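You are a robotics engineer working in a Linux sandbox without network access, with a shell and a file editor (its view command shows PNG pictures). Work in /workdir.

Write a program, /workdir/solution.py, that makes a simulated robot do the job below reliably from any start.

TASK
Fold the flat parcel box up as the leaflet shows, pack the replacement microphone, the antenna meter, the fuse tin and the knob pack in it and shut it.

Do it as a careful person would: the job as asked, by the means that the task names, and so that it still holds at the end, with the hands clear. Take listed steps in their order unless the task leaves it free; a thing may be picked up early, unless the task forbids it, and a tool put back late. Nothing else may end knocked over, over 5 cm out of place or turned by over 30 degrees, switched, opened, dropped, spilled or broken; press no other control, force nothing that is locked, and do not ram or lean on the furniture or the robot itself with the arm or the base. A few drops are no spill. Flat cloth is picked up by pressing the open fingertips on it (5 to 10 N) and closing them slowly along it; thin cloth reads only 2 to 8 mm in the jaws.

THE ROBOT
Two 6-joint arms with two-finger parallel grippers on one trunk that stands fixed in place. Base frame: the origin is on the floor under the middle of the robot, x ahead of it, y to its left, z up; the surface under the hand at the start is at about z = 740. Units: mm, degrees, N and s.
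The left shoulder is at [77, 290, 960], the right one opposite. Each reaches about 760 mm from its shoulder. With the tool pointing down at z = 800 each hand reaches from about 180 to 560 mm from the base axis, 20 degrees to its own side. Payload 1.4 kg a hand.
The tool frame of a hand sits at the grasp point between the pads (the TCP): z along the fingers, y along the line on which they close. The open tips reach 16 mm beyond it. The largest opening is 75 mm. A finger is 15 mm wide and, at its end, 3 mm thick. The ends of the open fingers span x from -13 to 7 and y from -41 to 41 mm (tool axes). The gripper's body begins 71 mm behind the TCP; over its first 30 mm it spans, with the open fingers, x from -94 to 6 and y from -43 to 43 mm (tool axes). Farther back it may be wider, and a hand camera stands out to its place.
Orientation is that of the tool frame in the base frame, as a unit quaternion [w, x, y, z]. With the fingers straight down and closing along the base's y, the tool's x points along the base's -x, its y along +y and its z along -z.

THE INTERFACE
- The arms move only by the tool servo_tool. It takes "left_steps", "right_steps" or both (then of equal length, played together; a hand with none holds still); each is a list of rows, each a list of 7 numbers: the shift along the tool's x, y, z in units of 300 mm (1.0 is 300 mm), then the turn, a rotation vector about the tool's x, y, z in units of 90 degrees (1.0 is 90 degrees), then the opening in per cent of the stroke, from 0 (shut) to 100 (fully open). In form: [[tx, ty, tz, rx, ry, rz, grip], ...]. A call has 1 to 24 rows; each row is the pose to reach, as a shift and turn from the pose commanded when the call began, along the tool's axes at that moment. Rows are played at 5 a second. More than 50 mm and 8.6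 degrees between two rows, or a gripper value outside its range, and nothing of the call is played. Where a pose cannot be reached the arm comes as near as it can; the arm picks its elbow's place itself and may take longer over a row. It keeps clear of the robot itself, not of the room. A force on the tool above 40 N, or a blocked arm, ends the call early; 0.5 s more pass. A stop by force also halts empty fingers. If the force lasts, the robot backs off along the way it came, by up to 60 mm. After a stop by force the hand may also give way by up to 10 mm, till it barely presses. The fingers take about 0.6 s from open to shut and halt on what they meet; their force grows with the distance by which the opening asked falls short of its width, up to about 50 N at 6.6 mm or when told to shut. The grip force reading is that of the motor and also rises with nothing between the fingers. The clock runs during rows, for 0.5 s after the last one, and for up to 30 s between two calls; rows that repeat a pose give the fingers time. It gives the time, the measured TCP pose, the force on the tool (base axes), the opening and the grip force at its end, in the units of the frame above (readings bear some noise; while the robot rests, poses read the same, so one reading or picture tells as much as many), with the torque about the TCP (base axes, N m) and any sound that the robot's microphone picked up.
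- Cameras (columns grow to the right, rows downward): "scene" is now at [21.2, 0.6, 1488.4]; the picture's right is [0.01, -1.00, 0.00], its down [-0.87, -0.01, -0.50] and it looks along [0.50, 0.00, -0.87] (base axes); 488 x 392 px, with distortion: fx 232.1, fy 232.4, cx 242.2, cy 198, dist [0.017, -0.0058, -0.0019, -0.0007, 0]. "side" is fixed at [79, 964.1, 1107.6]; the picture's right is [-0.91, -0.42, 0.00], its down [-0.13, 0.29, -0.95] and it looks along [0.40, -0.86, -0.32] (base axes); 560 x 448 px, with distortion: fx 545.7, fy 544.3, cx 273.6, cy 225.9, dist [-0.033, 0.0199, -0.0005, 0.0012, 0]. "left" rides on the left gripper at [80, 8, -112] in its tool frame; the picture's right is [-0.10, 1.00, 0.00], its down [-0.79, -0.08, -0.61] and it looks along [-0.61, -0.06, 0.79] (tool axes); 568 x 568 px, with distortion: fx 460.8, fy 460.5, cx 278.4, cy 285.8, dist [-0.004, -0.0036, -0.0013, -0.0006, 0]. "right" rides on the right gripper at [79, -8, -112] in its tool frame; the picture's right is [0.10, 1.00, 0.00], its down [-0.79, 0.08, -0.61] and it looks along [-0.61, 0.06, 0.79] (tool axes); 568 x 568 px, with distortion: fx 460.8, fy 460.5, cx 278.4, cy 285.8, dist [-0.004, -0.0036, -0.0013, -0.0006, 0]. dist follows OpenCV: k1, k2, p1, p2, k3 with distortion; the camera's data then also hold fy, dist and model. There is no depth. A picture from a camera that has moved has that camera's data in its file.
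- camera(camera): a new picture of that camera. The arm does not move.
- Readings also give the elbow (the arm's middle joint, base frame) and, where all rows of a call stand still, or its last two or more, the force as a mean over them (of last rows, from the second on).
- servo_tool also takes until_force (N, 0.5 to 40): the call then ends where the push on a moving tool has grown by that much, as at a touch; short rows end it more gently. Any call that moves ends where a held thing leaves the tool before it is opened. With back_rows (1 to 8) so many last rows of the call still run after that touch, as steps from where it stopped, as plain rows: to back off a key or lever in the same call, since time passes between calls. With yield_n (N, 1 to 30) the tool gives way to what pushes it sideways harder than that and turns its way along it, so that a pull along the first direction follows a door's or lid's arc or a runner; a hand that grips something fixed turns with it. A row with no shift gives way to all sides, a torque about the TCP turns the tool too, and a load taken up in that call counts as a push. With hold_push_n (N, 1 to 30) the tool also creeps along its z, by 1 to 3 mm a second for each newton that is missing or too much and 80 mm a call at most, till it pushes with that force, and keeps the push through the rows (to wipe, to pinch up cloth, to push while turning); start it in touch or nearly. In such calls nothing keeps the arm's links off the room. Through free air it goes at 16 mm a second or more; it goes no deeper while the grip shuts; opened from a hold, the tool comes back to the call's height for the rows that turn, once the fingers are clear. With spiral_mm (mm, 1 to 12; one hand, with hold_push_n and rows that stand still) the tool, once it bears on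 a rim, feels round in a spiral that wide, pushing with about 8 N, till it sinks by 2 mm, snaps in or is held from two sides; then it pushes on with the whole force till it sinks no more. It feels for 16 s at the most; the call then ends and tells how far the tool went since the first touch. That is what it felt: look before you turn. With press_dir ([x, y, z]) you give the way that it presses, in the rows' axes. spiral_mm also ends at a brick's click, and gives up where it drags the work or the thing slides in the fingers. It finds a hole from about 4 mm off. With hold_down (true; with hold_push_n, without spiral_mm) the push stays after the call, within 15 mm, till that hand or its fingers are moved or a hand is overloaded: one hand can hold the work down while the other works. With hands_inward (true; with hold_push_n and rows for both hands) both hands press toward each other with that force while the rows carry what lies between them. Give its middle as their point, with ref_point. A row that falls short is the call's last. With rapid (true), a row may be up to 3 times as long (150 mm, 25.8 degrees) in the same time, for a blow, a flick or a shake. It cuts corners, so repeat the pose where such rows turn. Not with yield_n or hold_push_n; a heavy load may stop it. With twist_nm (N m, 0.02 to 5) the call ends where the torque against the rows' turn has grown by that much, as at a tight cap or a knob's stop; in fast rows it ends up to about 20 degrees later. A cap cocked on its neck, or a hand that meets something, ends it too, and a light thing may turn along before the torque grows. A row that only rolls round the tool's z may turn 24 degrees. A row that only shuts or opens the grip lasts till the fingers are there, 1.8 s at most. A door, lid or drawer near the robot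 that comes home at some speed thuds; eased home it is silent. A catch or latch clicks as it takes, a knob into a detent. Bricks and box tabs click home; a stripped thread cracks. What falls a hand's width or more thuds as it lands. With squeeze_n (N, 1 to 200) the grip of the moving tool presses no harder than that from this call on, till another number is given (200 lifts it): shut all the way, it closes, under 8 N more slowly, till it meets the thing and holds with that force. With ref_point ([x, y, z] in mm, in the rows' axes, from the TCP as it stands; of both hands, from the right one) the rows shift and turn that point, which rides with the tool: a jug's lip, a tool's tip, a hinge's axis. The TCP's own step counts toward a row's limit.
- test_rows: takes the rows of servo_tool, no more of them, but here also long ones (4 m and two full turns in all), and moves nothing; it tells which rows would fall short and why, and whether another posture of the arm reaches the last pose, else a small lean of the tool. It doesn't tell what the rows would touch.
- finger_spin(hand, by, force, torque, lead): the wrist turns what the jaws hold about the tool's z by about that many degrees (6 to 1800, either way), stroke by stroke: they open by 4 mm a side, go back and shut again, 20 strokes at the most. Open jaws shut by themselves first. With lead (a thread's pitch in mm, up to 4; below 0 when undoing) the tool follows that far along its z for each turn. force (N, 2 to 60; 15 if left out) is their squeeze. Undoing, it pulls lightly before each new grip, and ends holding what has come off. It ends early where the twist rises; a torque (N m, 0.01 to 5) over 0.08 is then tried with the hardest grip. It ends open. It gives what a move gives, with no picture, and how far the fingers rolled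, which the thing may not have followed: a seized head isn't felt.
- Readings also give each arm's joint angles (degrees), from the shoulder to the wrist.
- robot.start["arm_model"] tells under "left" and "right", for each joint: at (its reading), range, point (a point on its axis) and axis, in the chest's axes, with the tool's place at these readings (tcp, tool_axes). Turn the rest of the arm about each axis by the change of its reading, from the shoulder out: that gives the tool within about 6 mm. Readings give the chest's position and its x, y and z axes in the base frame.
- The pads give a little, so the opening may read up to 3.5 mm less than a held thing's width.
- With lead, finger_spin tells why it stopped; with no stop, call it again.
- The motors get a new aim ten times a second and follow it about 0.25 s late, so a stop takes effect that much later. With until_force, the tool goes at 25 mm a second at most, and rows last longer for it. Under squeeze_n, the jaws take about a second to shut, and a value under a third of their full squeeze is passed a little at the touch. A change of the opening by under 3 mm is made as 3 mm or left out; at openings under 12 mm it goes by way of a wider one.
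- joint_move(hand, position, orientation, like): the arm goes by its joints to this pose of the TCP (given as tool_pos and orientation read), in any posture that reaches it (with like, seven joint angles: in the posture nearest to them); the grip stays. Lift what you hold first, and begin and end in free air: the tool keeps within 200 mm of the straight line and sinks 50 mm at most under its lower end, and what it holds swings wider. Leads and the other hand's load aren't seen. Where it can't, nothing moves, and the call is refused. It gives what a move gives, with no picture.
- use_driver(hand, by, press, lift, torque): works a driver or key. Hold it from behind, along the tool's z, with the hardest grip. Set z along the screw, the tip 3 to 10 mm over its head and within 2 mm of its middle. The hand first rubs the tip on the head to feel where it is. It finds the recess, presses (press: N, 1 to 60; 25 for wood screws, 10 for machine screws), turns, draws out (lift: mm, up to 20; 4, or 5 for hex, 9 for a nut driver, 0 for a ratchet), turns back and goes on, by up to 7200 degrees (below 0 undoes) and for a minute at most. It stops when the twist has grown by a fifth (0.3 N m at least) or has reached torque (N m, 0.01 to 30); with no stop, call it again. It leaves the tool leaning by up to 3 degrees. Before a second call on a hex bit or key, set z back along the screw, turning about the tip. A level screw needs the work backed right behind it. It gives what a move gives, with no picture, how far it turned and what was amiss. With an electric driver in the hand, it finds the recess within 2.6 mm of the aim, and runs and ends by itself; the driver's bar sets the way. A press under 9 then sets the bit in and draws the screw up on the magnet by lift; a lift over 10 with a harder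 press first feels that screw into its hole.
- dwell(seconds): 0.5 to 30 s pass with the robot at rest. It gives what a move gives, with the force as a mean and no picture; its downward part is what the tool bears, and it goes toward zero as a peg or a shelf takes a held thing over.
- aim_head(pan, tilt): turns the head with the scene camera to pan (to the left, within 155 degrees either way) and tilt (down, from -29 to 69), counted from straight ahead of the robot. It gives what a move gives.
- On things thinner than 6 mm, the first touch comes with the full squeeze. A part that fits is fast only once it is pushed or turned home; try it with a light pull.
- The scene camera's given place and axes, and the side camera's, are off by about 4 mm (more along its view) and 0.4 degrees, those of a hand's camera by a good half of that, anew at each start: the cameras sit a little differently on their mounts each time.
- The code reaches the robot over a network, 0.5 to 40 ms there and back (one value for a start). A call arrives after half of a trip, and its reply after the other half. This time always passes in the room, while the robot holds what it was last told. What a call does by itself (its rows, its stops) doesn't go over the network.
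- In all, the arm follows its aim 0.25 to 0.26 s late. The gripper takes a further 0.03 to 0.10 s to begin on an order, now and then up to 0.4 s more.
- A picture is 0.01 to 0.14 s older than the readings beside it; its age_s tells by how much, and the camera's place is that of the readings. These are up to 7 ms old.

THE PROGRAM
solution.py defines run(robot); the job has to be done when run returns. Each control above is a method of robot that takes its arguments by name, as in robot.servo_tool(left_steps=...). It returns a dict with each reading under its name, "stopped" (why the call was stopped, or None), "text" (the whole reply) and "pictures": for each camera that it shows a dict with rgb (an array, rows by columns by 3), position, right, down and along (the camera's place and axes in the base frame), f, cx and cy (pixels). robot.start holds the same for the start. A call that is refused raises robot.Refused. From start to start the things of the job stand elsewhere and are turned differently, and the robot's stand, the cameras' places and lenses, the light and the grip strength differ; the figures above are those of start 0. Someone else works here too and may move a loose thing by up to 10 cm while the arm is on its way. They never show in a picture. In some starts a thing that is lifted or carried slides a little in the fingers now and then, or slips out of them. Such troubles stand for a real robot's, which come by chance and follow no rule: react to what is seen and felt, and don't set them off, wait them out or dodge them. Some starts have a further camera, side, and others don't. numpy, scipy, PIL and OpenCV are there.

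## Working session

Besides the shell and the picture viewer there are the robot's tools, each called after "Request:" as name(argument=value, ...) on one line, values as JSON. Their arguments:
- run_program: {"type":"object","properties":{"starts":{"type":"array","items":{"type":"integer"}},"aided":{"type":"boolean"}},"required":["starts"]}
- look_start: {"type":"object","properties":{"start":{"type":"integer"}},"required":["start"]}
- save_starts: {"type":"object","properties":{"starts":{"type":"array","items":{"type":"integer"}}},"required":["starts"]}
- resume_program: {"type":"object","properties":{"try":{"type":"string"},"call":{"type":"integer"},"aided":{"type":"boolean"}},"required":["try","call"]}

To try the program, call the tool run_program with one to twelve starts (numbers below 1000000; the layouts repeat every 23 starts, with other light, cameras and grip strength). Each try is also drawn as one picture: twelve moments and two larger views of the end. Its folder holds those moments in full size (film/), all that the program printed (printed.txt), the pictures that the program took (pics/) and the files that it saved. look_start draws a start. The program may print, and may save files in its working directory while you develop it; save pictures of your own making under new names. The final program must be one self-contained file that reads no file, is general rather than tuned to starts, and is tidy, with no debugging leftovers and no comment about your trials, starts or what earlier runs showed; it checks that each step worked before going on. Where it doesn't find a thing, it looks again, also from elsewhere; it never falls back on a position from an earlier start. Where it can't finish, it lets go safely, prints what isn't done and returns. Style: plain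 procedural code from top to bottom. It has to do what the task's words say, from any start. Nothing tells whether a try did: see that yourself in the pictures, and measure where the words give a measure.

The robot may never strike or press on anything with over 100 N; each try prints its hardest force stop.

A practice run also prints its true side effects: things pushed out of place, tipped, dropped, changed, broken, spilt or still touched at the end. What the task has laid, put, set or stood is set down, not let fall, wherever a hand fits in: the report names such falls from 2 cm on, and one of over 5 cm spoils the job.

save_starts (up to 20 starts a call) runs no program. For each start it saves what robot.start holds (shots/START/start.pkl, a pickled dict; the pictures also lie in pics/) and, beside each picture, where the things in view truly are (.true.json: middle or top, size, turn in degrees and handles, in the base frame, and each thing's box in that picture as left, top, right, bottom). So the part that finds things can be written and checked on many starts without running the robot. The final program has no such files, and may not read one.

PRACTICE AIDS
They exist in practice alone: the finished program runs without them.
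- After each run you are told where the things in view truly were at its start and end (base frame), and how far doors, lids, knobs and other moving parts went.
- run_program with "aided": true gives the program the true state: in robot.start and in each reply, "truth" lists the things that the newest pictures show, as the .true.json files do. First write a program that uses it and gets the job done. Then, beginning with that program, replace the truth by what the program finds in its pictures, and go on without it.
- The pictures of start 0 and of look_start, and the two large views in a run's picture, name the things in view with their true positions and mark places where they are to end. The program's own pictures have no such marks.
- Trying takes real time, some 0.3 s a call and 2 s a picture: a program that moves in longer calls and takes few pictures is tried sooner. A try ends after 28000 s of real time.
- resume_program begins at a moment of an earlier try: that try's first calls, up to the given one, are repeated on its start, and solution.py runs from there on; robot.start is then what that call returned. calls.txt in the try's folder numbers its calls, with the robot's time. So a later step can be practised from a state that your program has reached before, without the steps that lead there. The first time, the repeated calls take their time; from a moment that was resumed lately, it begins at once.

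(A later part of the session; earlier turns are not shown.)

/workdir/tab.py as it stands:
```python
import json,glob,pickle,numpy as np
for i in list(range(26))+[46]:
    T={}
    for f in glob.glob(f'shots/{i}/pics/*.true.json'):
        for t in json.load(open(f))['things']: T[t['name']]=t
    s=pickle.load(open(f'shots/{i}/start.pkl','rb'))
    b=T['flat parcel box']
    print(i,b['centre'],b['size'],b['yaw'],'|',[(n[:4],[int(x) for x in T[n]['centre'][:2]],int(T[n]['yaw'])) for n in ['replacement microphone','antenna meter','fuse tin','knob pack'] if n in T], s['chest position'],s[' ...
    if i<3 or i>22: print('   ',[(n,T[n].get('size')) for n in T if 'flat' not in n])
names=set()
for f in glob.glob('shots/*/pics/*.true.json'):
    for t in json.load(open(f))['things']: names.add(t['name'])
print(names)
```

```bash
cd /workdir && cat src/f_lid.py src/g_items.py src/z_run.py
```

```text
# ---------------------------------------------------------------- the lid

STATIONS = {'lid': (402, 77, 8), 'wings': (405, 70, 27), 'flap': (405, 110, -3), 'shut': (400, 75, 5)}
LID_GRIP = ([-15, 319, 0], [.34, -.94, 0], -X)      # on the flat blank: the place, the fingers' way, the camera's side
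FLAP_GRIP = ([-22, 319, 0], [.5, -.866, 0], -X)


def wall_pose():
    return front_pose(-75.8, 42, 0)


def carry_box(station):
    """Slide the box by its front wall to a station and press it onto the table there."""
    hand = 'right'
    park('left')
    if ARM[hand]['force'].any():
        move(hand, (where(hand), None), rows=3)
    else:
        grab(hand, wall_pose, 45, {}, 9, 40)
    before, stops = S['box'].copy(), []
    slip = where(hand) - wall_pose()[0]
    for share in np.linspace(0, 1, 9)[1:]:
        S['box'] = before + (STATIONS[station] - before) * share
        p, R = wall_pose()
        stops.append((p + slip, R))
    move(hand, *stops, step=12, angle=3)
    settle(hand, within=2)
    move(hand, (None, None), force=(0, 0, -12), rows=5)
    st(hand, 'carried')


def lid_ranges(*names):
    return {key: span for name in ('back', 'lid') + names for key, span in about(name, 16).items()}


def take(name, grip, gap, ranges, **angles):
    grab('left', lambda: on_panel(name, *grip, **angles), gap, ranges, back=60)
    S['fold'].update(angles)


def bend(name, grip, angles, force=(0, 0, 0)):
    """Move the panel in the left hand's fingers so that the creases come to these angles."""
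    start = {key: S['fold'][key] for key in angles}
    count = int(max(abs(angles[key] - start[key]) for key in angles) / 5) + 1
    stops = [on_panel(name, *grip, **{key: start[key] + (angles[key] - start[key]) * i / count for key in angles})
             for i in range(1, count + 1)]
    move('left', *stops, step=14, force=force)
    S['fold'].update(angles)


def raise_lid():
    """Lift the lid by its flap, crease the back wall and then the lid."""
    hand = 'left'
    pinch_up('flap', (-10, 288.3, 0), (0, 1, 0), (-1, 0, 0), 53, lambda: S['fold']['flap'] > 17, back=12)
    take('flap', LID_GRIP, 46, about('flap', 12), flap=46)
    bend('flap', LID_GRIP, dict(back=20, flap=35, lid=3))
    for back, lid, flap in (45, 6, 22), (70, 9, 10), (90, 14, 0):
        bend('flap', LID_GRIP, dict(back=back, flap=flap, lid=lid), 2 * rot(way(1, 0, 0), back) @ way(0, 1, 0))
    move(hand, (None, None), force=way(0, -1.2, 2), rest=2)
    call('dwell', seconds=4)
    st(hand, 'back set')
    ARM[hand]['force'] = way(0, -.5, -6)
    for back, lid, flap in (82, 22, 3), (76, 27, 6), (66, 36, 8), (56, 46, 10), (48, 54, 10), (44, 58, 10), (44, 58, 10):
        S['fold'].update(back=back, lid=lid, flap=flap)
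        steer(hand, on_panel('flap', *LID_GRIP), most=14, step=5, rows=3)
        st(hand, 'lid')
    call('dwell', seconds=4)
    bend('flap', LID_GRIP, dict(back=45, lid=28, flap=15))
    let_go(hand)
    inspect(hand, {'back': (5, 70), 'lid': (0, 60), 'flap': (-10, 50)})
    if S['fold']['back'] < 22 or S['fold']['lid'] < 10:
        raise GiveUp('the lid does not stay up')


def fold_wing(e):
    hand, name = 'left', ENDS[e] + ' wing'
    grip = ([e * 133, 247, 0], -Y, -e * X)
    for most in (156, 160, 163):
        now = int(S['fold'][name])
        first = max(range(now, now + 40, 2), key=lambda a: min(4, room_at(hand, *on_panel(name, *grip, **{name: a}))))
        take(name, grip, 66 if now < 40 else 44, lid_ranges(), **{name: first})
        for back, lid, angle in (50, 24, max(80, first)), (55, 26, 130), (58, 28, most):
            bend(name, grip, {'back': back, 'lid': lid, name: angle})
        call('dwell', seconds=4)
        st(hand, 'wing')
        bend(name, grip, {'back': 45, 'lid': 22, name: springs_to(most)})
        let_go(hand)
        inspect(hand, {name: (0, 115), **lid_ranges()})
        if S['fold'][name] > 82:
            return
    raise GiveUp('the %s does not stay in' % name)


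def fold_flap():
    hand = 'left'
    for _ in range(3):
        take('flap', FLAP_GRIP, 66, {**lid_ranges(), **about('flap', 25)})
        bend('flap', FLAP_GRIP, dict(back=20, flap=max(50, S['fold']['flap']), lid=24))
        bend('flap', FLAP_GRIP, dict(back=13, flap=104, lid=24), way(0, 3, 1))
        call('dwell', seconds=4)
        st(hand, 'flap')
        bend('flap', FLAP_GRIP, dict(back=30, lid=30, flap=58))
        let_go(hand)
        inspect(hand, {**lid_ranges(), 'flap': (0, 80)})
        if S['fold']['flap'] > 40:
            return
    raise GiveUp('the flap does not stay in')


def fold_lid():
    carry_box('lid')
    raise_lid()
    carry_box('wings')
    for e in ENDS:
        fold_wing(e)
    carry_box('flap')
    fold_flap()
    carry_box('shut')
    let_go('right', 36, 60)


def lid_pose(back, lid, s, aside=0.):
    """The left hand's pose with its shut fingertips on the outside of the lid, s from its crease."""
    p = on_panel('lid', [0, 140.2 + s, -3.5 - aside], -Y, -X, back=back, lid=lid)[0]
    lean = np.interp(back + lid, (50, 100, 180), (70, 45, 35))
    return p, rot(way(0, 1, 0), -28) @ tilted(way(-1, 0, 0), way(0, 1, 0), lean)


def flap_pose(lid, flap, aside=0.):
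    """The right hand's pose with the side of its shut fingers at the flap's edge."""
    edge = on_panel('flap', [0, 341.3, 0], -Y, -X, back=90, lid=lid, flap=flap)[0]
    return edge + way(0, -5 - aside, -12), front_pose(0, 0, 6)[1]


def shut_lid():
    """The left hand brings the lid over while the right one steadies the box and then tucks the flap in."""
    hand = 'left'
    move('right', approach('right', lambda: front_pose(-92, 50, 40, 0), 40, 0, {}), step=10)
    settle('right', within=2)
    move('right', front_pose(-82.5, 50, 40, 0), step=3)
    st('right', 'stop')
    behind = lambda: lid_pose(S['fold']['back'], S['fold']['lid'], 25, 8)
    p, R = behind()
    travel(hand, p - 45 * R[:, 2], R, 0)
    move(hand, behind(), step=10)
    settle(hand, within=2)
    back, lid = S['fold']['back'], S['fold']['lid']
    for share in np.linspace(0, 1, 6):
        steer(hand, lid_pose(back + (90 - back) * share, lid + 9 * share, 25), step=8)
    st(hand, 'raise')
    for angle, s in zip(np.linspace(lid + 9, 58, 6), (28, 40, 55, 70, 85, 95)):
        steer(hand, lid_pose(90, angle, s), step=6)
    st(hand, 'lid')
    S['fold'].update(back=90, lid=58)
    move('right', front_pose(-125, 60, 40, 0), flap_pose(58, S['fold']['flap'], 35), step=12)
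    settle('right', within=3)
    look('right', {**about('lid', 12), **about('flap', 20)}, 3)
    flap = S['fold']['flap']
    move('right', flap_pose(58, flap, 8), step=12)
    for angle in np.linspace(flap, 106, 7):
        steer('right', flap_pose(58, angle), step=4)
    st('right', 'flap')
    for lid in 62, 66, 70, 74:
        steer(hand, lid_pose(90, lid, 95), step=4)
        steer('right', front_pose(-66, 77, 6, 0), step=4)
    st(hand, 'in')
    S['fold'].update(lid=74, flap=99)
    move('right', front_pose(-120, 82, 15, 0), step=8)
    look('right', {**about('lid', 14), 'flap': (30, 115)}, 3)
    for lid in 80, 85, 88, 90, 90:
        steer(hand, lid_pose(90, lid, 100), most=12, step=4)
        st(hand, 'down')
    call('dwell', seconds=4)
    S['fold'].update(lid=90, flap=90)
    lift_off(hand)
    park('right')
    inspect(hand, {'lid': (60, 100)})
    st(hand, 'shut')
    if S['fold']['lid'] < 84:
        raise GiveUp('the lid does not stay shut')


# ---------------------------------------------------------------- handling the things

PAD = np.array([-2., 0, 8])         # the point between the pads that holds a thing's middle
SLOTS = {'antenna meter': (36, 30), 'fuse tin': (-46, 32), 'knob pack': (42, -25), 'microphone': (-42, -23)}
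GRIPS = sorted(((side + twist, pitch, roll) for side in (0, 180) for twist in (0, -14, 14, -27, 27)
                for pitch in (0, 8, 16, 22, 28, 34, 40, 45, -10, -20, -28) for roll in (0, -6, 6, -12, 12)),
               key=lambda grip: abs((grip[0] + 90) % 180 - 90) / 2 + abs(grip[1] - 8) / 4 + abs(grip[2]))


def grip_pose(name, pose, spin, pitch, roll=0):
    """The fingertips' place and the tool's axes for holding a thing that lies at this pose."""
    R = rot(Z, pose[2] + spin) @ rot(X, roll) @ rot(Y, pitch) @ frame(-Z, X)
    height = max(ITEMS[name][0][2] / 2 + 2, 11 + 28 * np.sin(np.radians(abs(roll))))
    return to_room((floor_under(pose) + height) * Z, pose) + R @ (TIP - PAD), R


def aloft(p, R, inside):
    """Where a held thing is carried: clear of the other things or, to go in or out of the box, of its walls."""
    return p + 45 * Z - inside * 42 * R[:, 2] / -R[2, 2]


def workable(hand, name, pose, grip, gap, points, room):
    """Whether a hand gets to a thing at this pose with this grip, and away again."""
    p, R = grip_pose(name, pose, *grip)
    stops = (p, p + 87 * Z) if floor_under(pose) else (p, p - 65 * R[:, 2], aloft(p, R, False), aloft(p, R, True))
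    return all(room_at(hand, at, R) > 4 for at in stops) and hand_room(p, R, gap, points) > room


def plan_move(name, goals, hands=('right', 'left')):
    """A hand and its grip on a thing as it lies, and the first of the goals at which it can set it down."""
    pose, points, width = S['items'][name], obstacles(name), ITEMS[name][0][1]
    for hand in hands:
        tried = set()
        for spin, pitch, roll in GRIPS:
            gap = width + 9 if floor_under(pose) else 75 if spin % 180 or roll else width + 24
            if (spin // 90 in (1, 2), pitch) in tried or not workable(
                    hand, name, pose, (spin, pitch, roll), gap, points, -3 if floor_under(pose) else 3):
                continue
            tried.add((spin // 90 in (1, 2), pitch))
            for goal in goals:
                spare, room = (5, -3) if floor_under(goal) else (18, 6)
                if workable(hand, name, goal, (round(spin / 180) * 180, pitch), width + spare, points, room):
                    return hand, (spin, pitch, roll), gap, goal
    return None


def sight(hand, name, reach=35, picture=None):
    """Find a thing in a hand's picture, near where it is thought to be."""
    picture, pose = picture or photo(hand), S['items'][name]
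    names = [other for other in DARK if other not in S['packed']] if name in DARK and not floor_under(pose) else []
    fits = {other: fit_item(picture, other, pose, reach, picture['hidden'], floor_under(pose)) for other in {name, *names}}
    best = max(fits, key=lambda other: fits[other][1] + .05 * (other == name))
    found, score = fits[best]
    sighted(name, best, found, score)
    if score < (.5 if name in DARK else .6):
        return False
    S['items'][name], S['items'][best] = S['items'][best], found
    return best == name


def shift_item(name, goals):
    """Take a thing and set it down at one of the goals. Tells whether it is still known where it is."""
    width, hover, hands = ITEMS[name][0][1], None, ('right', 'left')
    for _ in range(5):
        choice = plan_move(name, goals, hands)
        if choice is None:
            return hover is not None
        hand, grip, gap, goal = choice
        p, R = grip_pose(name, S['items'][name], *grip)
        if hover and hand == hands[0] and np.linalg.norm(p - hover[0]) < 14 and np.linalg.norm(turn_of(R @ hover[1].T)) < 16:
            break
        hover, hands = (p, R), (hand, *set(SIDE) - {hand})
        park(hands[1])
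        travel(hand, p + 87 * Z if floor_under(S['items'][name]) else p - 65 * R[:, 2], R, gap)
        settle(hand, within=3)
        if not sight(hand, name):
            return False
    else:
        return True
    move(hand, (p + 60 * Z if floor_under(S['items'][name]) else p - 35 * R[:, 2], R), gap=gap, step=20)
    settle(hand, within=2)
    move(hand, (p, R), step=8, rest=1)
    st(hand, 'around %s %s' % (name, grip))
    held = np.linalg.norm(where(hand) - p) < 8
    if held:
        move(hand, (None, None), gap=0, squeeze=25, rest=4)
        st(hand, 'took')
        held = width - 10 < opening(hand) < width + 6 and carry_item(hand, name, grip, goal)
    if held:
        move(hand, (where(hand), None))
    move(hand, (None, None), gap=min(75, max(opening(hand), width - 4) + (9 if held and floor_under(goal) else 18)), rest=2)
    p, R = true_pose(hand, ARM[hand]['q'])
    p = p + R @ TIP
    move(hand, (p + 30 * Z, R), step=8)
    move(hand, (p + 87 * Z if floor_under(goal) and held else p + 30 * Z - 45 * R[:, 2], R), step=20)
    move(hand, (None, None), gap=75)
    settle(hand, within=3)
    picture = photo(hand)
    found = sight(hand, name, 30, picture)
    if found and floor_under(goal):
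        look(hand, picture=picture)
    return found


def carry_item(hand, name, grip, goal):
    """Lift a held thing, bring it to its goal and set it down. Tells whether it stayed in the fingers."""
    start, inside = S['items'][name], floor_under(goal) > 0
    kept = lambda: opening(hand) > ITEMS[name][0][1] - 10
    p, R = grip_pose(name, start, *grip)
    move(hand, (p + 10 * Z, R), step=5, rest=2)
    if kept():
        stops = [p + 87 * Z] if floor_under(start) else [aloft(p, R, False), aloft(p, R, inside)]
        move(hand, *[(stop, R) for stop in stops], step=15)
    if not kept():
        return False
    pose = lambda goal: grip_pose(name, goal, round(grip[0] / 180) * 180, grip[1])
    p, R = pose(goal)
    play({hand: sweep_joints(hand, nearest(hand, p + (87 if inside else 45) * Z, R, TIP))})
    settle(hand, within=2)
    st(hand, 'over')
    S['items'][name] = goal
    if not kept():
        return False
    picture, shift = photo(hand), where(hand) - p
    expected = goal + np.r_[shift[:2], 0]
    found, score = max((match_item(picture, name, expected, 22, goal[2] + flip + np.arange(-20, 21, 2), picture['hidden'],
                                   floor_under(goal) + shift[2]) for flip in ((0, 180) if name in DARK else (0,))), key=lambda fit: fit[1])
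    off = np.r_[(found - expected)[:2], (found[2] - goal[2] + 90) % 180 - 90] * (score > (.42 if name in DARK else .55))
    print('   in hand', off, round(score, 2))
    if inside:
        slot = in_box(goal)
        blot(picture, picture['hidden'], corners_of(name, expected + off, 5) + shift[2] * Z)
        look(hand, picture=picture)
        goal = S['items'][name] = np.r_[place(*slot[:2], 0)[:2], S['box'][2] + slot[2]]
    p, R = pose(goal - [0, 0, off[2] * inside])
    p = p - np.r_[off[:2], 0]
    move(hand, (p + (72 if inside else 32) * Z, R), step=15)
    settle(hand, within=1.5)
    move(hand, (p + 12 * Z, R), step=10)
    move(hand, (p - 2 * Z, R), step=3, rest=1)
    st(hand, 'down')
    return kept()


def way_room(name, pose):
    """How far a thing lies from where the box, and the fingers that fold it, will have to go."""
    stations = [S['box'] + (S['work'] - S['box']) * share for share in np.linspace(0, 1, 6)]
    shapes = [to_room(np.c_[BLANK, np.zeros(len(BLANK))], pose)[:, :2] for pose in stations] + [[(345, -56), (410, -56)]]
    hull = cv2.convexHull(np.vstack(shapes).astype(np.float32))
    corners = corners_of(name, pose)[:4, :2]
    rim = np.vstack([np.linspace(a, b, 4, endpoint=False) for a, b in zip(corners, np.roll(corners, 1, 0))])
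    return -max(cv2.pointPolygonTest(hull, tuple(point), True) for point in rim)


def free_spots(name):
    """Poses on the table at which a thing may wait: out of the way, apart from the others and easy to pack from."""
    near, right = S['table']
    others = [to_room(TOPS[other], pose) for other, pose in S['items'].items() if other != name]
    others = cKDTree(np.vstack(others + [leaflet_points()])[:, :2])
    spots = []
    for x in np.arange(max(near + 35, 270), 620, 15):
        for y in np.arange(20, max(right + 25, -330), -12):
            reach = np.hypot(x - 60, y + 300)
            for yaw in (0, 30, 60, 90, -30) if reach < 470 else (0, 30) if reach < 570 else ():
                pose = np.array([x, y, yaw], float)
                room = others.query(to_room(TOPS[name][::3], pose)[:, :2])[0].min()
                if room > 16 and (corners_of(name, pose)[:, :2] > [near - 4, right - 4]).all() and way_room(name, pose) > 20:
                    cost = abs(reach - 400) / 12 + abs(yaw) / 10 + np.hypot(*(pose - S['items'][name])[:2]) / 25
                    spots.append((cost - min(room, 36) - min(x - near, y - right, 50) / 2, pose))
    spots = [pose for cost, pose in sorted(spots, key=lambda spot: spot[0])]
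    return [pose + [0, 0, flip] for pose in spots[:12] + spots[12::6][:20] for flip in (0, 180)]


def find_loose():
    """Find the things that are not packed yet: on the table, else in the box."""
    names = [name for name in ITEMS if name not in S['packed']]
    if find_items(names):
        return
    for name in set(names) - set(S['items']):
        S['items'][name] = S['box'].copy()
        pose = viewpoint('right', place(0, 0, 0), 0, 20, 0, 270)
        if not (pose and travel('right', *pose, 75) and sight('right', name, 75)):
            raise GiveUp('the %s was not found' % name)


def move_aside(name):
    spots = free_spots(name)
    return plan_move(name, spots) is not None and (shift_item(name, spots) or find_loose() or True)


def clear_table():
    """Move aside the things that lie where the box is to be folded."""
    for _ in range(10):
        find_loose()
        names = sorted((name for name in ITEMS if way_room(name, S['items'][name]) < 14),
                       key=lambda name: S['items'][name][1])
        if not names:
            return
        if not any([move_aside(name) for name in names]):
            break
    raise GiveUp('there is no room to fold the box')


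def lies_packed(name):
    """Whether a thing lies in the box, clear of where the lid's wings and flap will go."""
    corners = (corners_of(name, S['items'][name]) - place(0, 0, 0)) @ heading()
    return (np.abs(corners[:, 0]) < 88).all() and (np.abs(corners[:, 1] - 4) < 66).all()


def pack():
    find_loose()
    for _ in range(16):
        loose = [name for name in SLOTS if name not in S['packed']]
        if not loose:
            return
        slots = {name: [np.r_[place(*SLOTS[name], 0)[:2], S['box'][2] + flip] for flip in (0, 180)] for name in loose}
        name = next((name for name in loose if plan_move(name, slots[name], ('right',))), None)
        if name is None:
            if not any(move_aside(name) for name in loose):
                break
        elif not shift_item(name, slots[name]):
            find_loose()
        elif lies_packed(name):
            S['packed'].add(name)
    raise GiveUp('not all the things could be packed')


# ---------------------------------------------------------------- the job

def get_ready():
    survey()
    foot = np.interp([60, 300], S['leaflet'][:, 1], S['leaflet'][:, 0]).min()
    S.update(work=np.array([np.clip(foot - 175, 374, 385), 175, 0.]), packed=set())


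def withdraw():
    """Set down whatever is held, open the fingers and take the hands away."""
    for hand in SIDE:
        try:
            if where(hand)[2] < TABLE + 130 or opening(hand) < 12:
                let_go(hand, min(75, opening(hand) + 25))
            park(hand)
        except (GiveUp, S['robot'].Refused) as reason:
            print('The %s hand could not be taken away: %s.' % (hand, reason))


STEPS = [(get_ready, 'finding the box'), (clear_table, 'making room'), (fold_sides, 'folding the sides'),
         (fold_ears, 'folding the ears'), (fold_front, 'folding the front wall'), (fold_lid, 'folding the lid'),
         (pack, 'packing'), (shut_lid, 'shutting the box')]


def run(robot):
    begin(robot)
    for index, (step, title) in enumerate(STEPS):
        try:
            step()
        except (GiveUp, robot.Refused) as reason:
            print('Stopped because %s. Not done: %s.' % (reason, ', '.join(title for _, title in STEPS[index:])))
            break
    withdraw()
```

```bash
cd /workdir && cat src/dbg.py dry.py dall.sh; python tab.py
```

```text
# ---- dev helpers
import pickle, os, time, sys
np.set_printoptions(precision=1, suppress=True, linewidth=200)
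LOG = []; CALLS = []; TRUTH = {}; SHOWN = {}
START = int(os.getcwd().split('start')[-1].split('_')[0]) if 'start' in os.getcwd() else -1
import builtins, glob, traceback
def print(*a, **k):
    with open('log.txt', 'a') as f: builtins.print(*a, file=f)
_call = call
def call(name, **a):
    r = _call(name, **a); S['n'] = S.get('n', 0) + 1
    for t in r.get('truth', []): TRUTH[t['name'].replace('flat parcel box', '').strip() or 'box'] = dict(t, at=S['read']['t'])
    if name == 'servo_tool':
        CALLS.append({h: (ARM[h]['told'], ARM[h]['q'], ARM[h]['way'], joints(h), r[h + '_wrist_force'], r[h + '_moment'], ARM[h]['push']) for h in SIDE})
    extra = [(k, v) for k, v in r.items() if not any(w in k for w in ('tool_pos', 'orientation', 'force', 'moment', 'opening', 'joint', 'elbow', 'chest', 'head', 'truth', 'pictures', 'text', 'stopped', 'taken', 'so far')) and k != 't']
    if extra or r['stopped']: print('  NOTE', S['n'], r['stopped'], extra)
    if name == 'camera':
        c = a['camera']
        if c in r['pictures']: LOG.append(dict(n=S['n'], cam=c, pic=r['pictures'][c], q={h: joints(h) for h in SIDE}, op={h: opening(h) for h in SIDE}, arm=pickle.loads(pickle.dumps(ARM)), truth=dict(TRUTH), tag=S.get('tag'), box=pickle.loads(pickle.dumps(S.get('box'))), fold=dict(S.get('fold', {}))))
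    return r
def dump():
    pickle.dump(LOG, open('log.pkl', 'wb')); pickle.dump(CALLS, open('calls.pkl', 'wb'))
def mark(name):
    pickle.dump(({k: v for k, v in S.items() if k != 'robot'}, ARM, TRUTH), open('ck_%s.pkl' % name, 'wb')); print('MARK', name, 'call', S['n'], 't', S['read']['t'])
def restore(robot, path):
    s, a, t = pickle.load(open(path, 'rb')); t = {k: dict(v, at=0) for k, v in t.items()}; S.update(s); ARM.update(a); TRUTH.update(t); S['robot'] = robot
    for h in SIDE: ARM[h].setdefault('force', np.zeros(3))
def ang():
    s = ' '.join(''.join(w[0] for w in k.split()).upper() + '=%d' % t['now'] + ('' if t['at'] > S['read']['t'] - .45 else '?') for k, t in sorted(TRUTH.items()) if 'now' in t and abs(t['now'] - SHOWN.get(k, 0)) > 1.2)
    for k, t in TRUTH.items():
        if 'now' in t and abs(t['now'] - SHOWN.get(k, 0)) > 1.2: SHOWN[k] = t['now']
    if 'box' in TRUTH:
        t = TRUTH['box']; s += ' box %s %d %d' % (np.round(t['centre']).astype(int).tolist(), t['yaw'], t['tilt'])
    return s
def st(h, tag='', point=TIP):
    c, B = place(0, 0, 0), heading()
    p, R = true_pose(h, joints(h)); w, Rw = true_pose(h, ARM[h]['q']); r = S['read']
    print(f"[{S['n']}] {tag} {h[0]}", B.T @ (p + R @ point - c), 'e', B.T @ (p + R @ point - w - Rw @ point), 'r', B.T @ turn_of(R @ Rw.T), 'f', B.T @ ARM[h]['force'], 'op', r[h + '_opening'], r[h + '_gripper_force'], ang(), 'ROOM %d' % S['room'] if S.get('room', 99) < 40 else ''); S['room'] = 99
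def peek(tag=None):
    S['tag'] = tag
    call('camera', camera='scene')
    try: call('camera', camera='side')
    except Exception: pass
    S['tag'] = None
def true_box():
    P = {'left side': (-96.5, 0), 'right side': (96.5, 0), 'front wall': (0, -79), 'back wall': (0, 79)}
    n = TRUTH['box']['at']
    A = [(0, 0)] + [P[k] for k in P if k in TRUTH and TRUTH[k]['at'] > n - 2]; B = [TRUTH['box']['centre'][:2]] + [TRUTH[k]['pivot'][:2] for k in P if k in TRUTH and TRUTH[k]['at'] > n - 2]
    A = np.array(A, float); B = np.array(B, float)
    return least_squares(lambda x: np.r_[(A @ rot(Z, x[2])[:2, :2].T + x[:2] - B).ravel(), x[2] - TRUTH['box']['yaw']], np.r_[B[0], TRUTH['box']['yaw']]).x
TNAMES = {'front': 'front wall', 'top': 'wall top', 'inner': 'inner wall', 'back': 'back wall', 'lid': 'lid', 'flap': 'lid flap'}
for _e, _n in (('near', 'left'), ('far', 'right')):
    TNAMES.update({_e + ' side': _n + ' side', _e + ' wing': _n + ' lid wing', _e + ' front ear': _n + ' front ear', _e + ' back ear': _n + ' back ear'})
def true_fold(T=None):
    T = T or TRUTH
    f = {k: T.get(v, {}).get('now', 0.) for k, v in TNAMES.items()}
    n = T['box']['at']; fresh = [k for k in ('back', 'lid', 'flap', 'near wing', 'far wing') if TNAMES[k] in T and T[TNAMES[k]]['at'] > n - 2]
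    stale = [k for k in ('back', 'lid') if k not in fresh]
    if stale and fresh:
        pose = np.r_[T['box']['centre'][:2], T['box']['yaw']]; old = np.array([S.get('fold', f)[k] for k in stale])
        def err(x):
            g = {**f, **dict(zip(stale, x))}; out = []
            for k in fresh:
                o = np.array(PANELS[k][3]); R, t = folded(k, g)
                out.append(to_room(R @ np.r_[(o.min(0) + o.max(0)) / 2, 0] + t, pose) - T[TNAMES[k]]['centre'])
            return np.r_[np.ravel(out), (x - old) / 15]
        f.update(zip(stale, least_squares(err, old).x))
    return f

def short(k): return ''.join(w[0] for w in k.split()).upper() if ' ' in k else k
def seen(camera, fit, ranges):
    if LOG: LOG[-1].update(ranges=dict(ranges), items=dict(S['items']))
    if not fit: return print('   look', S['n'], camera, 'NO FIT', ranges)
    s = '   look %d %s moved %s share %.2f n %d' % (S['n'], camera, fit['pose'] - S['box'], fit['share'], fit['count'])
    if 'box' in TRUTH:
        s += ' err %s' % (fit['pose'] - true_box()); t = true_fold()
    for k in ranges:
        s += ' %s %.0f%s u%.1f s%.1f' % (short(k), fit['fold'][k], '/%.0f' % t[k] if 'box' in TRUTH else '', fit['unsure'][k], fit['shares'][k])
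    print(s)
TITEMS = {'microphone': 'replacement microphone'}
def true_item(name):
    t = TRUTH.get(TITEMS.get(name, name))
    return None if t is None else np.r_[t['centre'][:2], t['yaw'] + 90]
def sighted(name, best, found, score):
    t = true_item(best)
    if LOG: LOG[-1].update(item=name, items=dict(S['items']))
    print('   sight', S['n'], name, '' if best == name else 'IS ' + best, found, 'score %.2f' % score, '' if t is None else 'err %s' % np.r_[(found - t)[:2], (found[2] - t[2] + 90) % 180 - 90])
def run(robot):
    begin(robot); first = 0; S['n'] = 0; note = 'DONE'
    if robot.start['t'] > 1:
        for path in sorted(glob.glob('/workdir/runs/*_start%d/ck_*.pkl' % START))[::-1]:
            s = pickle.load(open(path, 'rb'))[0]
            if abs(s['read']['t'] - robot.start['t']) < .35 and 'next' in s:
                restore(robot, path); first = [f.__name__ for f, _ in STEPS].index(S['next']); print('resumed', path); break
        else: raise Exception('no checkpoint')
    try:
        for step, title in STEPS[first:]:
            S['next'] = step.__name__
            if S['n']: mark(step.__name__)
            if step.__name__ == globals().get('UNTIL'): note = 'UNTIL'; break
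            step()
    except Exception as e:
        note = 'FAILED in %s: %r' % (S['next'], e); print(traceback.format_exc())
        try: peek('fail')
        except Exception: pass
    try:
        if note == 'DONE': withdraw(); peek('end')
    except Exception: print(traceback.format_exc())
    SHOWN.clear(); print(note, ang()); builtins.print(note, 't', S['read']['t'], 'calls', S['n'])
    dump()
exec(open("/workdir/lib.py").read())
import inspect as _insp, builtins, traceback, os
TN={'replacement microphone':'microphone','antenna meter':'antenna meter','fuse tin':'fuse tin','knob pack':'knob pack'}
def layout(i):
    f='v/lay%d.pkl'%i
    if os.path.exists(f): return pickle.load(open(f,'rb'))
    s=pickle.load(open(f'shots/{i}/start.pkl','rb'))
    class R: start=s
    begin(R)
    p=prepare(s['pictures']['scene'],'scene',{h:(joints(h),opening(h)) for h in SIDE})
    T={}
    for cam in ('side','left','right','scene'):
        if os.path.exists(f'shots/{i}/pics/000_{cam}.true.json'): T.update({t['name']:t for t in json.load(open(f'shots/{i}/pics/000_{cam}.true.json'))['things']})
    b=T['flat parcel box']; S['box']=np.r_[b['centre'][:2],b['yaw']]
    L=T.get('box leaflet')
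    s.pop('pictures')
    d=dict(start=s,box=S['box'],table=find_table(p),L=L,items={n:np.r_[T[k]['centre'][:2],T[k]['yaw']+90] for k,n in TN.items()},seen=find_leaflet(p))
    pickle.dump(d,open(f,'wb')); return d
STAT={}; VERB=[0]
def print(*a):
    if VERB[0] or "travel" in str(a[0]): builtins.print(*a)

def stack():
    f=sys._getframe(); out=[]
    while f: out.append(f.f_code.co_name); f=f.f_back
    return out
TOP=('learn_arms','clear_table','slide_blank','pinch_side','sweep_side','hold_down','fold_ear','pinch_up','roll_front','carry_box','raise_lid','fold_wing','fold_flap','pack','shut_lid','fold_front','park')
def tag():
    s=stack(); t=[n for n in s if n in TOP]
    return (t[-1] if t and t[-1] in ('slide_blank','raise_lid','clear_table','pack') else t[0] if t else 'other')+('.t' if 'travel' in s else '')
def note(key,v):
    d=STAT.setdefault(tag(),{}); d[key]=min(d.get(key,999),v)
class Fake:
    class Refused(Exception): pass
    def __init__(s,start): s.start=start; s.t=0; s.n=0
    def servo_tool(s,**a):
        s.t+=.5+.2*max(len(v) for k,v in a.items() if 'steps' in k); s.n+=1
        return dict(stopped=None,t=s.t,heard='click, click' if 'touch_down' in stack() else '')
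    def dwell(s,seconds): s.t+=seconds; return dict(stopped=None,t=s.t)
    def aim_head(s,**a): return {}
OP={'left':75.,'right':75.}
_motors=motors
def motors(h): return ARM[h]['q'] if 'q' in ARM.get(h,{}) and S.get('dry') else _motors(h)
def joints(h): return motors(h)
def opening(h): return OP[h]
_play=play; _nearest=nearest
def nearest(hand,p,R,point):
    S['eased']=0; r=solve(hand,p-R@point,R)[1]
    try: return _nearest(hand,p,R,point)
    finally:
        if 'inspect' not in stack(): note('joint',r); note('-eased',-S['eased'])
def play(plans,**o):
    st_=stack()
    for h,rows in plans.items():
        g=rows[-1][1]*.75
        if g>0: OP[h]=g
        elif OP[h]>0 and not S.get('held'+h):
            fr=sys._getframe()
            while fr and fr.f_code.co_name not in ('grab','shift_item','pinch_up','roll_front'): fr=fr.f_back
            if fr is None or 'travel' in st_: OP[h]=0.
            elif fr.f_code.co_name=='pinch_up': OP[h]=fr.f_locals['width']
            elif fr.f_code.co_name=='roll_front': OP[h]=9. if 'lean' in fr.f_locals and 'angle' in fr.f_locals and fr.f_locals['angle']>150 else 0.
            else: OP[h]=fr.f_locals['width']
        S['held'+h]=g==0
        if S.get('leaflet') is not None:
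            pts=leaflet_points(); its=[to_room(TOPS[n]+floor_under(q)*Z,q) for n,q in S['items'].items()]
            for row in rows[::2]+rows[-1:]:
                p,R=true_pose(h,row[2]); p=p+R@TIP
                m,r=balls(h,row[2],OP[h]); note('leaf',(cKDTree(pts).query(m)[0]-r).min())
                hull=(HULL[HULL[:,2]<0]-TIP)@R.T+p; note('table',hull[:,2].min()-TABLE); note('stand',stand_room(m,r))
                if its and 'shift_item' not in st_: note('items',hand_room(p,R,OP[h],np.vstack(its)) if hull[:,2].min()<TABLE+80 or p[2]<TABLE+60 else 60)
                if 'travel' in st_ and S.get('deep'): note('box',(cKDTree(obstacles()).query(m)[0]-r).min())
    S['room']=999
    try: return _play(plans,**o)
    finally: note('arms',S['room'])
def st(h,t='',point=TIP):
    if VERB[0]: print(t,h,heading().T@(where(h,point)-place(0,0,0)),ARM[h]['q'].round(),OP[h])
def look(camera,ranges=None,spread=5,picture=None):
    S['robot'].t+=3
    if 'inner' in (ranges or {}) and S['fold']['inner']>5: S['fold']['inner']=7
    if 'flap' in (ranges or {}) and 'fold_flap' in stack() and S['fold']['flap']>50: S['fold'].update(back=25,lid=33,flap=55)
    return True
def settle(hand,point=TIP,within=1): S['robot'].t+=2
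def sight(hand,name,reach=35,picture=None): return True
def photo(n): return {'hidden':np.zeros(1)}
def blot(*a): pass
def match_item(picture,name,c,*a): return c,1.
def find_items(names):
    for h in SIDE: park(h)
    for n in names: S['items'].setdefault(n,LAY['items'][n])
    return True
def survey():
    play({hand: sweep_joints(hand, nearest(hand, *rest_pose(hand), TIP), 75) for hand in SIDE})
    S['box']=LAY['box'].copy(); x=to_room(np.c_[BLANK,0*BLANK[:,0]])[:,0].max()+25
    S.update(table=LAY['table'],leaflet=LAY.get('leaflet',np.array([[x,S['box'][1]-130],[x,S['box'][1]+290]])),pan=15)
def start_dry(i):
    global LAY
    S.clear(); ARM.clear(); LAY=layout(i); S.clear(); ARM.clear(); STAT.clear(); OP.update(left=75.,right=75.)
    begin(Fake(LAY['start'])); S['dry']=1
LIM={'joint':0,'-eased':-.1,'leaf':25,'table':12,'stand':3,'items':1,'arms':13,'box':8}
def report(lim=LIM):
    return ' | '.join(t+' '+' '.join('%s=%d'%(k,v) for k,v in d.items() if v<lim[k]) for t,d in STAT.items() if any(v<lim[k] for k,v in d.items()))
def snap(): return pickle.dumps(({k:v for k,v in S.items()},ARM,OP))
def back(s):
    a,b,c=pickle.loads(s); S.clear(); S.update(a); ARM.update(b); OP.update(c); STAT.clear()
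def dry(i,steps=None,quiet=True):
    start_dry(i); t=time.time(); msg=''
    try:
        for f in steps or [f for f,_ in STEPS]: f()
    except GiveUp as e: msg='GIVEUP %s in %s'%(e,[x.name for x in traceback.extract_tb(e.__traceback__)][1:6])
    builtins.print(i,'t=%d calls=%d cpu=%d'%(S['robot'].t,S['robot'].n,time.time()-t),msg,report())
if __name__=='__main__':
    for i in map(int,sys.argv[1:]): dry(i)
#!/bin/bash
cd /workdir; (python dry.py 0 1 2 3 4 5 6 7 8 9 10 11 > v/d1.txt 2>&1 & python dry.py 12 13 14 15 16 17 18 19 20 21 22 > v/d2.txt 2>&1; wait); cat v/d1.txt v/d2.txt
0 [438.0, 183.0, 741.0] [193.0, 158.0, 3.0] 30.0 | [('repl', [305, -108], 149), ('ante', [409, -63], -72), ('fuse', [589, -46], -28), ('knob', [613, -221], -177)] [0.1, 0.0, 960.0] [0.5, 60.0]
    [('replacement microphone', [48.0, 78.0, 24.0]), ('antenna meter', [44.0, 86.0, 22.0]), ('fuse tin', [38.0, 58.0, 18.0]), ('knob pack', [40.0, 66.0, 20.0])]
1 [451.0, 212.0, 741.0] [193.0, 158.0, 3.0] 4.0 | [('repl', [436, -262], 78), ('ante', [297, -62], -165), ('fuse', [442, -186], -76), ('knob', [541, -87], 36)] [-0.2, 0.0, 959.9] [6.9, 62.3]
    [('replacement microphone', [48.0, 78.0, 24.0]), ('antenna meter', [44.0, 86.0, 22.0]), ('fuse tin', [38.0, 58.0, 18.0]), ('knob pack', [40.0, 66.0, 20.0])]
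2 [496.0, 167.0, 741.0] [193.0, 158.0, 3.0] 7.0 | [('repl', [370, -126], 67), ('ante', [444, -260], -22), ('fuse', [599, -144], 44), ('knob', [346, -238], 154)] [0.1, 0.1, 959.8] [-5.1, 58.7]
    [('replacement microphone', [48.0, 78.0, 24.0]), ('antenna meter', [44.0, 86.0, 22.0]), ('fuse tin', [38.0, 58.0, 18.0]), ('knob pack', [40.0, 66.0, 20.0])]
3 [463.0, 265.0, 741.0] [193.0, 158.0, 3.0] 30.0 | [('repl', [578, -190], -159), ('ante', [294, 49], -95), ('fuse', [435, -74], -24), ('knob', [554, -66], -92)] [-0.1, -0.0, 960.1] [19.2, 68.8]
4 [407.0, 180.0, 741.0] [193.0, 158.0, 3.0] -13.0 | [('repl', [300, -181], -126), ('ante', [312, -282], 77), ('fuse', [409, -209], 101), ('knob', [512, -138], 149)] [-0.2, -0.1, 960.1] [1.5, 64.0]
5 [450.0, 123.0, 741.0] [193.0, 158.0, 3.0] 3.0 | [('repl', [465, -310], 28), ('ante', [358, -221], 165), ('fuse', [505, -173], -74), ('knob', [313, -108], 176)] [-0.1, -0.1, 960.0] [5.8, 68.8]
6 [345.0, 142.0, 741.0] [193.0, 158.0, 3.0] 35.0 | [('repl', [289, -78], -84), ('ante', [350, -187], 59), ('fuse', [517, -87], 25), ('knob', [634, -25], -70)] [-0.0, -0.1, 959.9] [-1.2, 61.8]
7 [440.0, 136.0, 741.0] [193.0, 158.0, 3.0] 7.0 | [('repl', [419, -250], -96), ('ante', [541, -155], 112), ('fuse', [448, -146], 87), ('knob', [325, -83], -172)] [0.1, 0.1, 959.9] [-5.2, 60.5]
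8 [482.0, 272.0, 741.0] [193.0, 158.0, 3.0] 7.0 | [('repl', [595, -14], 81), ('ante', [357, -163], 149), ('fuse', [638, -144], 132), ('knob', [505, -118], -72)] [0.1, 0.1, 960.0] [1.5, 67.1]
9 [395.0, 96.0, 741.0] [193.0, 158.0, 3.0] 1.0 | [('repl', [210, -207], -85), ('ante', [361, -182], -97), ('fuse', [390, -312], -36), ('knob', [468, -173], 159)] [0.1, -0.1, 960.0] [-11.5, 62.0]
10 [393.0, 198.0, 741.0] [193.0, 158.0, 3.0] 11.0 | [('repl', [582, -169], 170), ('ante', [353, -225], 90), ('fuse', [458, -130], 138), ('knob', [464, -236], 13)] [-0.1, 0.2, 960.0] [-1.8, 56.7]
11 [356.0, 226.0, 741.0] [193.0, 158.0, 3.0] 2.0 | [('repl', [261, -29], 133), ('ante', [286, -146], -143), ('fuse', [421, -62], 86), ('knob', [507, -37], -170)] [0.0, 0.2, 959.8] [11.8, 65.6]
12 [361.0, 144.0, 741.0] [193.0, 158.0, 3.0] 7.0 | [('repl', [268, -166], -169), ('ante', [364, -201], 177), ('fuse', [603, -184], 133), ('knob', [491, -189], 86)] [-0.1, -0.0, 959.9] [3.7, 62.7]
13 [429.0, 348.0, 741.0] [193.0, 158.0, 3.0] 17.0 | [('repl', [309, 97], 22), ('ante', [335, -125], -153), ('fuse', [335, -30], 6), ('knob', [446, -101], 20)] [0.0, -0.0, 960.0] [2.9, 68.8]
14 [488.0, 291.0, 741.0] [193.0, 158.0, 3.0] 19.0 | [('repl', [410, -54], 62), ('ante', [684, -102], 68), ('fuse', [649, 29], -142), ('knob', [546, 7], -72)] [0.0, -0.1, 960.0] [23.2, 50.2]
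15 [435.0, 202.0, 741.0] [193.0, 158.0, 3.0] 20.0 | [('repl', [411, -46], -102), ('ante', [361, -134], 118), ('fuse', [625, 15], -126), ('knob', [484, -162], -65)] [-0.0, 0.2, 960.0] [17.2, 68.8]
16 [411.0, 192.0, 741.0] [193.0, 158.0, 3.0] -37.0 | [('repl', [301, -159], -1), ('ante', [329, -287], -22), ('fuse', [493, -176], 46), ('knob', [393, -62], 59)] [-0.0, -0.0, 960.0] [0.2, 63.0]
17 [407.0, 230.0, 741.0] [193.0, 158.0, 3.0] -30.0 | [('repl', [465, -120], -152), ('ante', [296, -94], -171), ('fuse', [469, -14], 136), ('knob', [585, -35], 68)] [0.1, -0.0, 960.0] [3.6, 63.9]
18 [472.0, 345.0, 741.0] [193.0, 158.0, 3.0] -17.0 | [('repl', [359, 34], 15), ('ante', [470, -102], -54), ('fuse', [608, 115], 3), ('knob', [456, 4], -49)] [-0.2, 0.1, 960.0] [11.4, 56.8]
19 [337.0, 122.0, 741.0] [193.0, 158.0, 3.0] -5.0 | [('repl', [326, -179], 104), ('ante', [265, -308], -165), ('fuse', [443, -199], 58), ('knob', [375, -291], 132)] [0.0, 0.1, 960.0] [-3.8, 57.8]
20 [494.0, 261.0, 741.0] [193.0, 158.0, 3.0] -17.0 | [('repl', [440, -13], 81), ('ante', [474, -101], -81), ('fuse', [622, 25], 106), ('knob', [598, -119], 22)] [0.1, 0.2, 960.0] [5.5, 60.2]
21 [363.0, 289.0, 741.0] [193.0, 158.0, 3.0] 24.0 | [('repl', [476, -76], -19), ('ante', [313, -100], -84), ('fuse', [411, 14], -178), ('knob', [494, -179], -142)] [0.1, -0.0, 959.8] [14.4, 60.2]
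22 [443.0, 285.0, 741.0] [193.0, 158.0, 3.0] 8.0 | [('repl', [441, -45], 53), ('ante', [555, -88], 93), ('fuse', [555, 22], -171), ('knob', [627, 59], -15)] [-0.2, -0.1, 960.1] [10.4, 57.7]
23 [438.0, 182.0, 741.0] [193.0, 158.0, 3.0] 30.0 | [('repl', [305, -108], 149), ('ante', [409, -63], -72), ('fuse', [589, -47], -28), ('knob', [613, -221], -177)] [0.1, 0.0, 960.1] [8.8, 62.8]
    [('replacement microphone', [48.0, 78.0, 24.0]), ('antenna meter', [44.0, 86.0, 22.0]), ('fuse tin', [38.0, 58.0, 18.0]), ('knob pack', [40.0, 66.0, 20.0])]
24 [451.0, 212.0, 741.0] [193.0, 158.0, 3.0] 4.0 | [('repl', [436, -262], 78), ('ante', [297, -62], -165), ('fuse', [442, -186], -76), ('knob', [541, -87], 36)] [-0.1, -0.0, 960.0] [-5.4, 61.9]
    [('replacement microphone', [48.0, 78.0, 24.0]), ('antenna meter', [44.0, 86.0, 22.0]), ('fuse tin', [38.0, 58.0, 18.0]), ('knob pack', [40.0, 66.0, 20.0])]
25 [496.0, 167.0, 741.0] [193.0, 158.0, 3.0] 7.0 | [('repl', [370, -126], 67), ('ante', [444, -260], -22), ('fuse', [599, -144], 44), ('knob', [346, -238], 154)] [0.1, 0.2, 959.9] [1.3, 59.8]
    [('replacement microphone', [48.0, 78.0, 24.0]), ('antenna meter', [44.0, 86.0, 22.0]), ('fuse tin', [38.0, 58.0, 18.0]), ('knob pack', [40.0, 66.0, 20.0])]
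46 [438.0, 182.0, 741.0] [193.0, 158.0, 3.0] 30.0 | [('repl', [305, -108], 149), ('ante', [409, -63], -72), ('fuse', [589, -47], -28), ('knob', [613, -221], -177)] [0.0, -0.1, 959.9] [0.0, 60.1]
    [('replacement microphone', [48.0, 78.0, 24.0]), ('antenna meter', [44.0, 86.0, 22.0]), ('fuse tin', [38.0, 58.0, 18.0]), ('knob pack', [40.0, 66.0, 20.0])]
{'flat parcel box right front ear', 'flat parcel box front wall', 'flat parcel box left side', 'flat parcel box right side', 'replacement microphone', 'flat parcel box left lid wing', 'flat parcel box inner wall', 'flat parcel box back wall', 'fuse tin', 'flat parcel box lid', 'flat parcel box', 'antenna meter', 'flat parcel box left back ear', 'flat parcel box right back ear', 'flat parcel box inside', 'flat parcel box wall top', 'flat parcel box right lid wing', 'knob pack', 'flat parcel box left front ear'}
```

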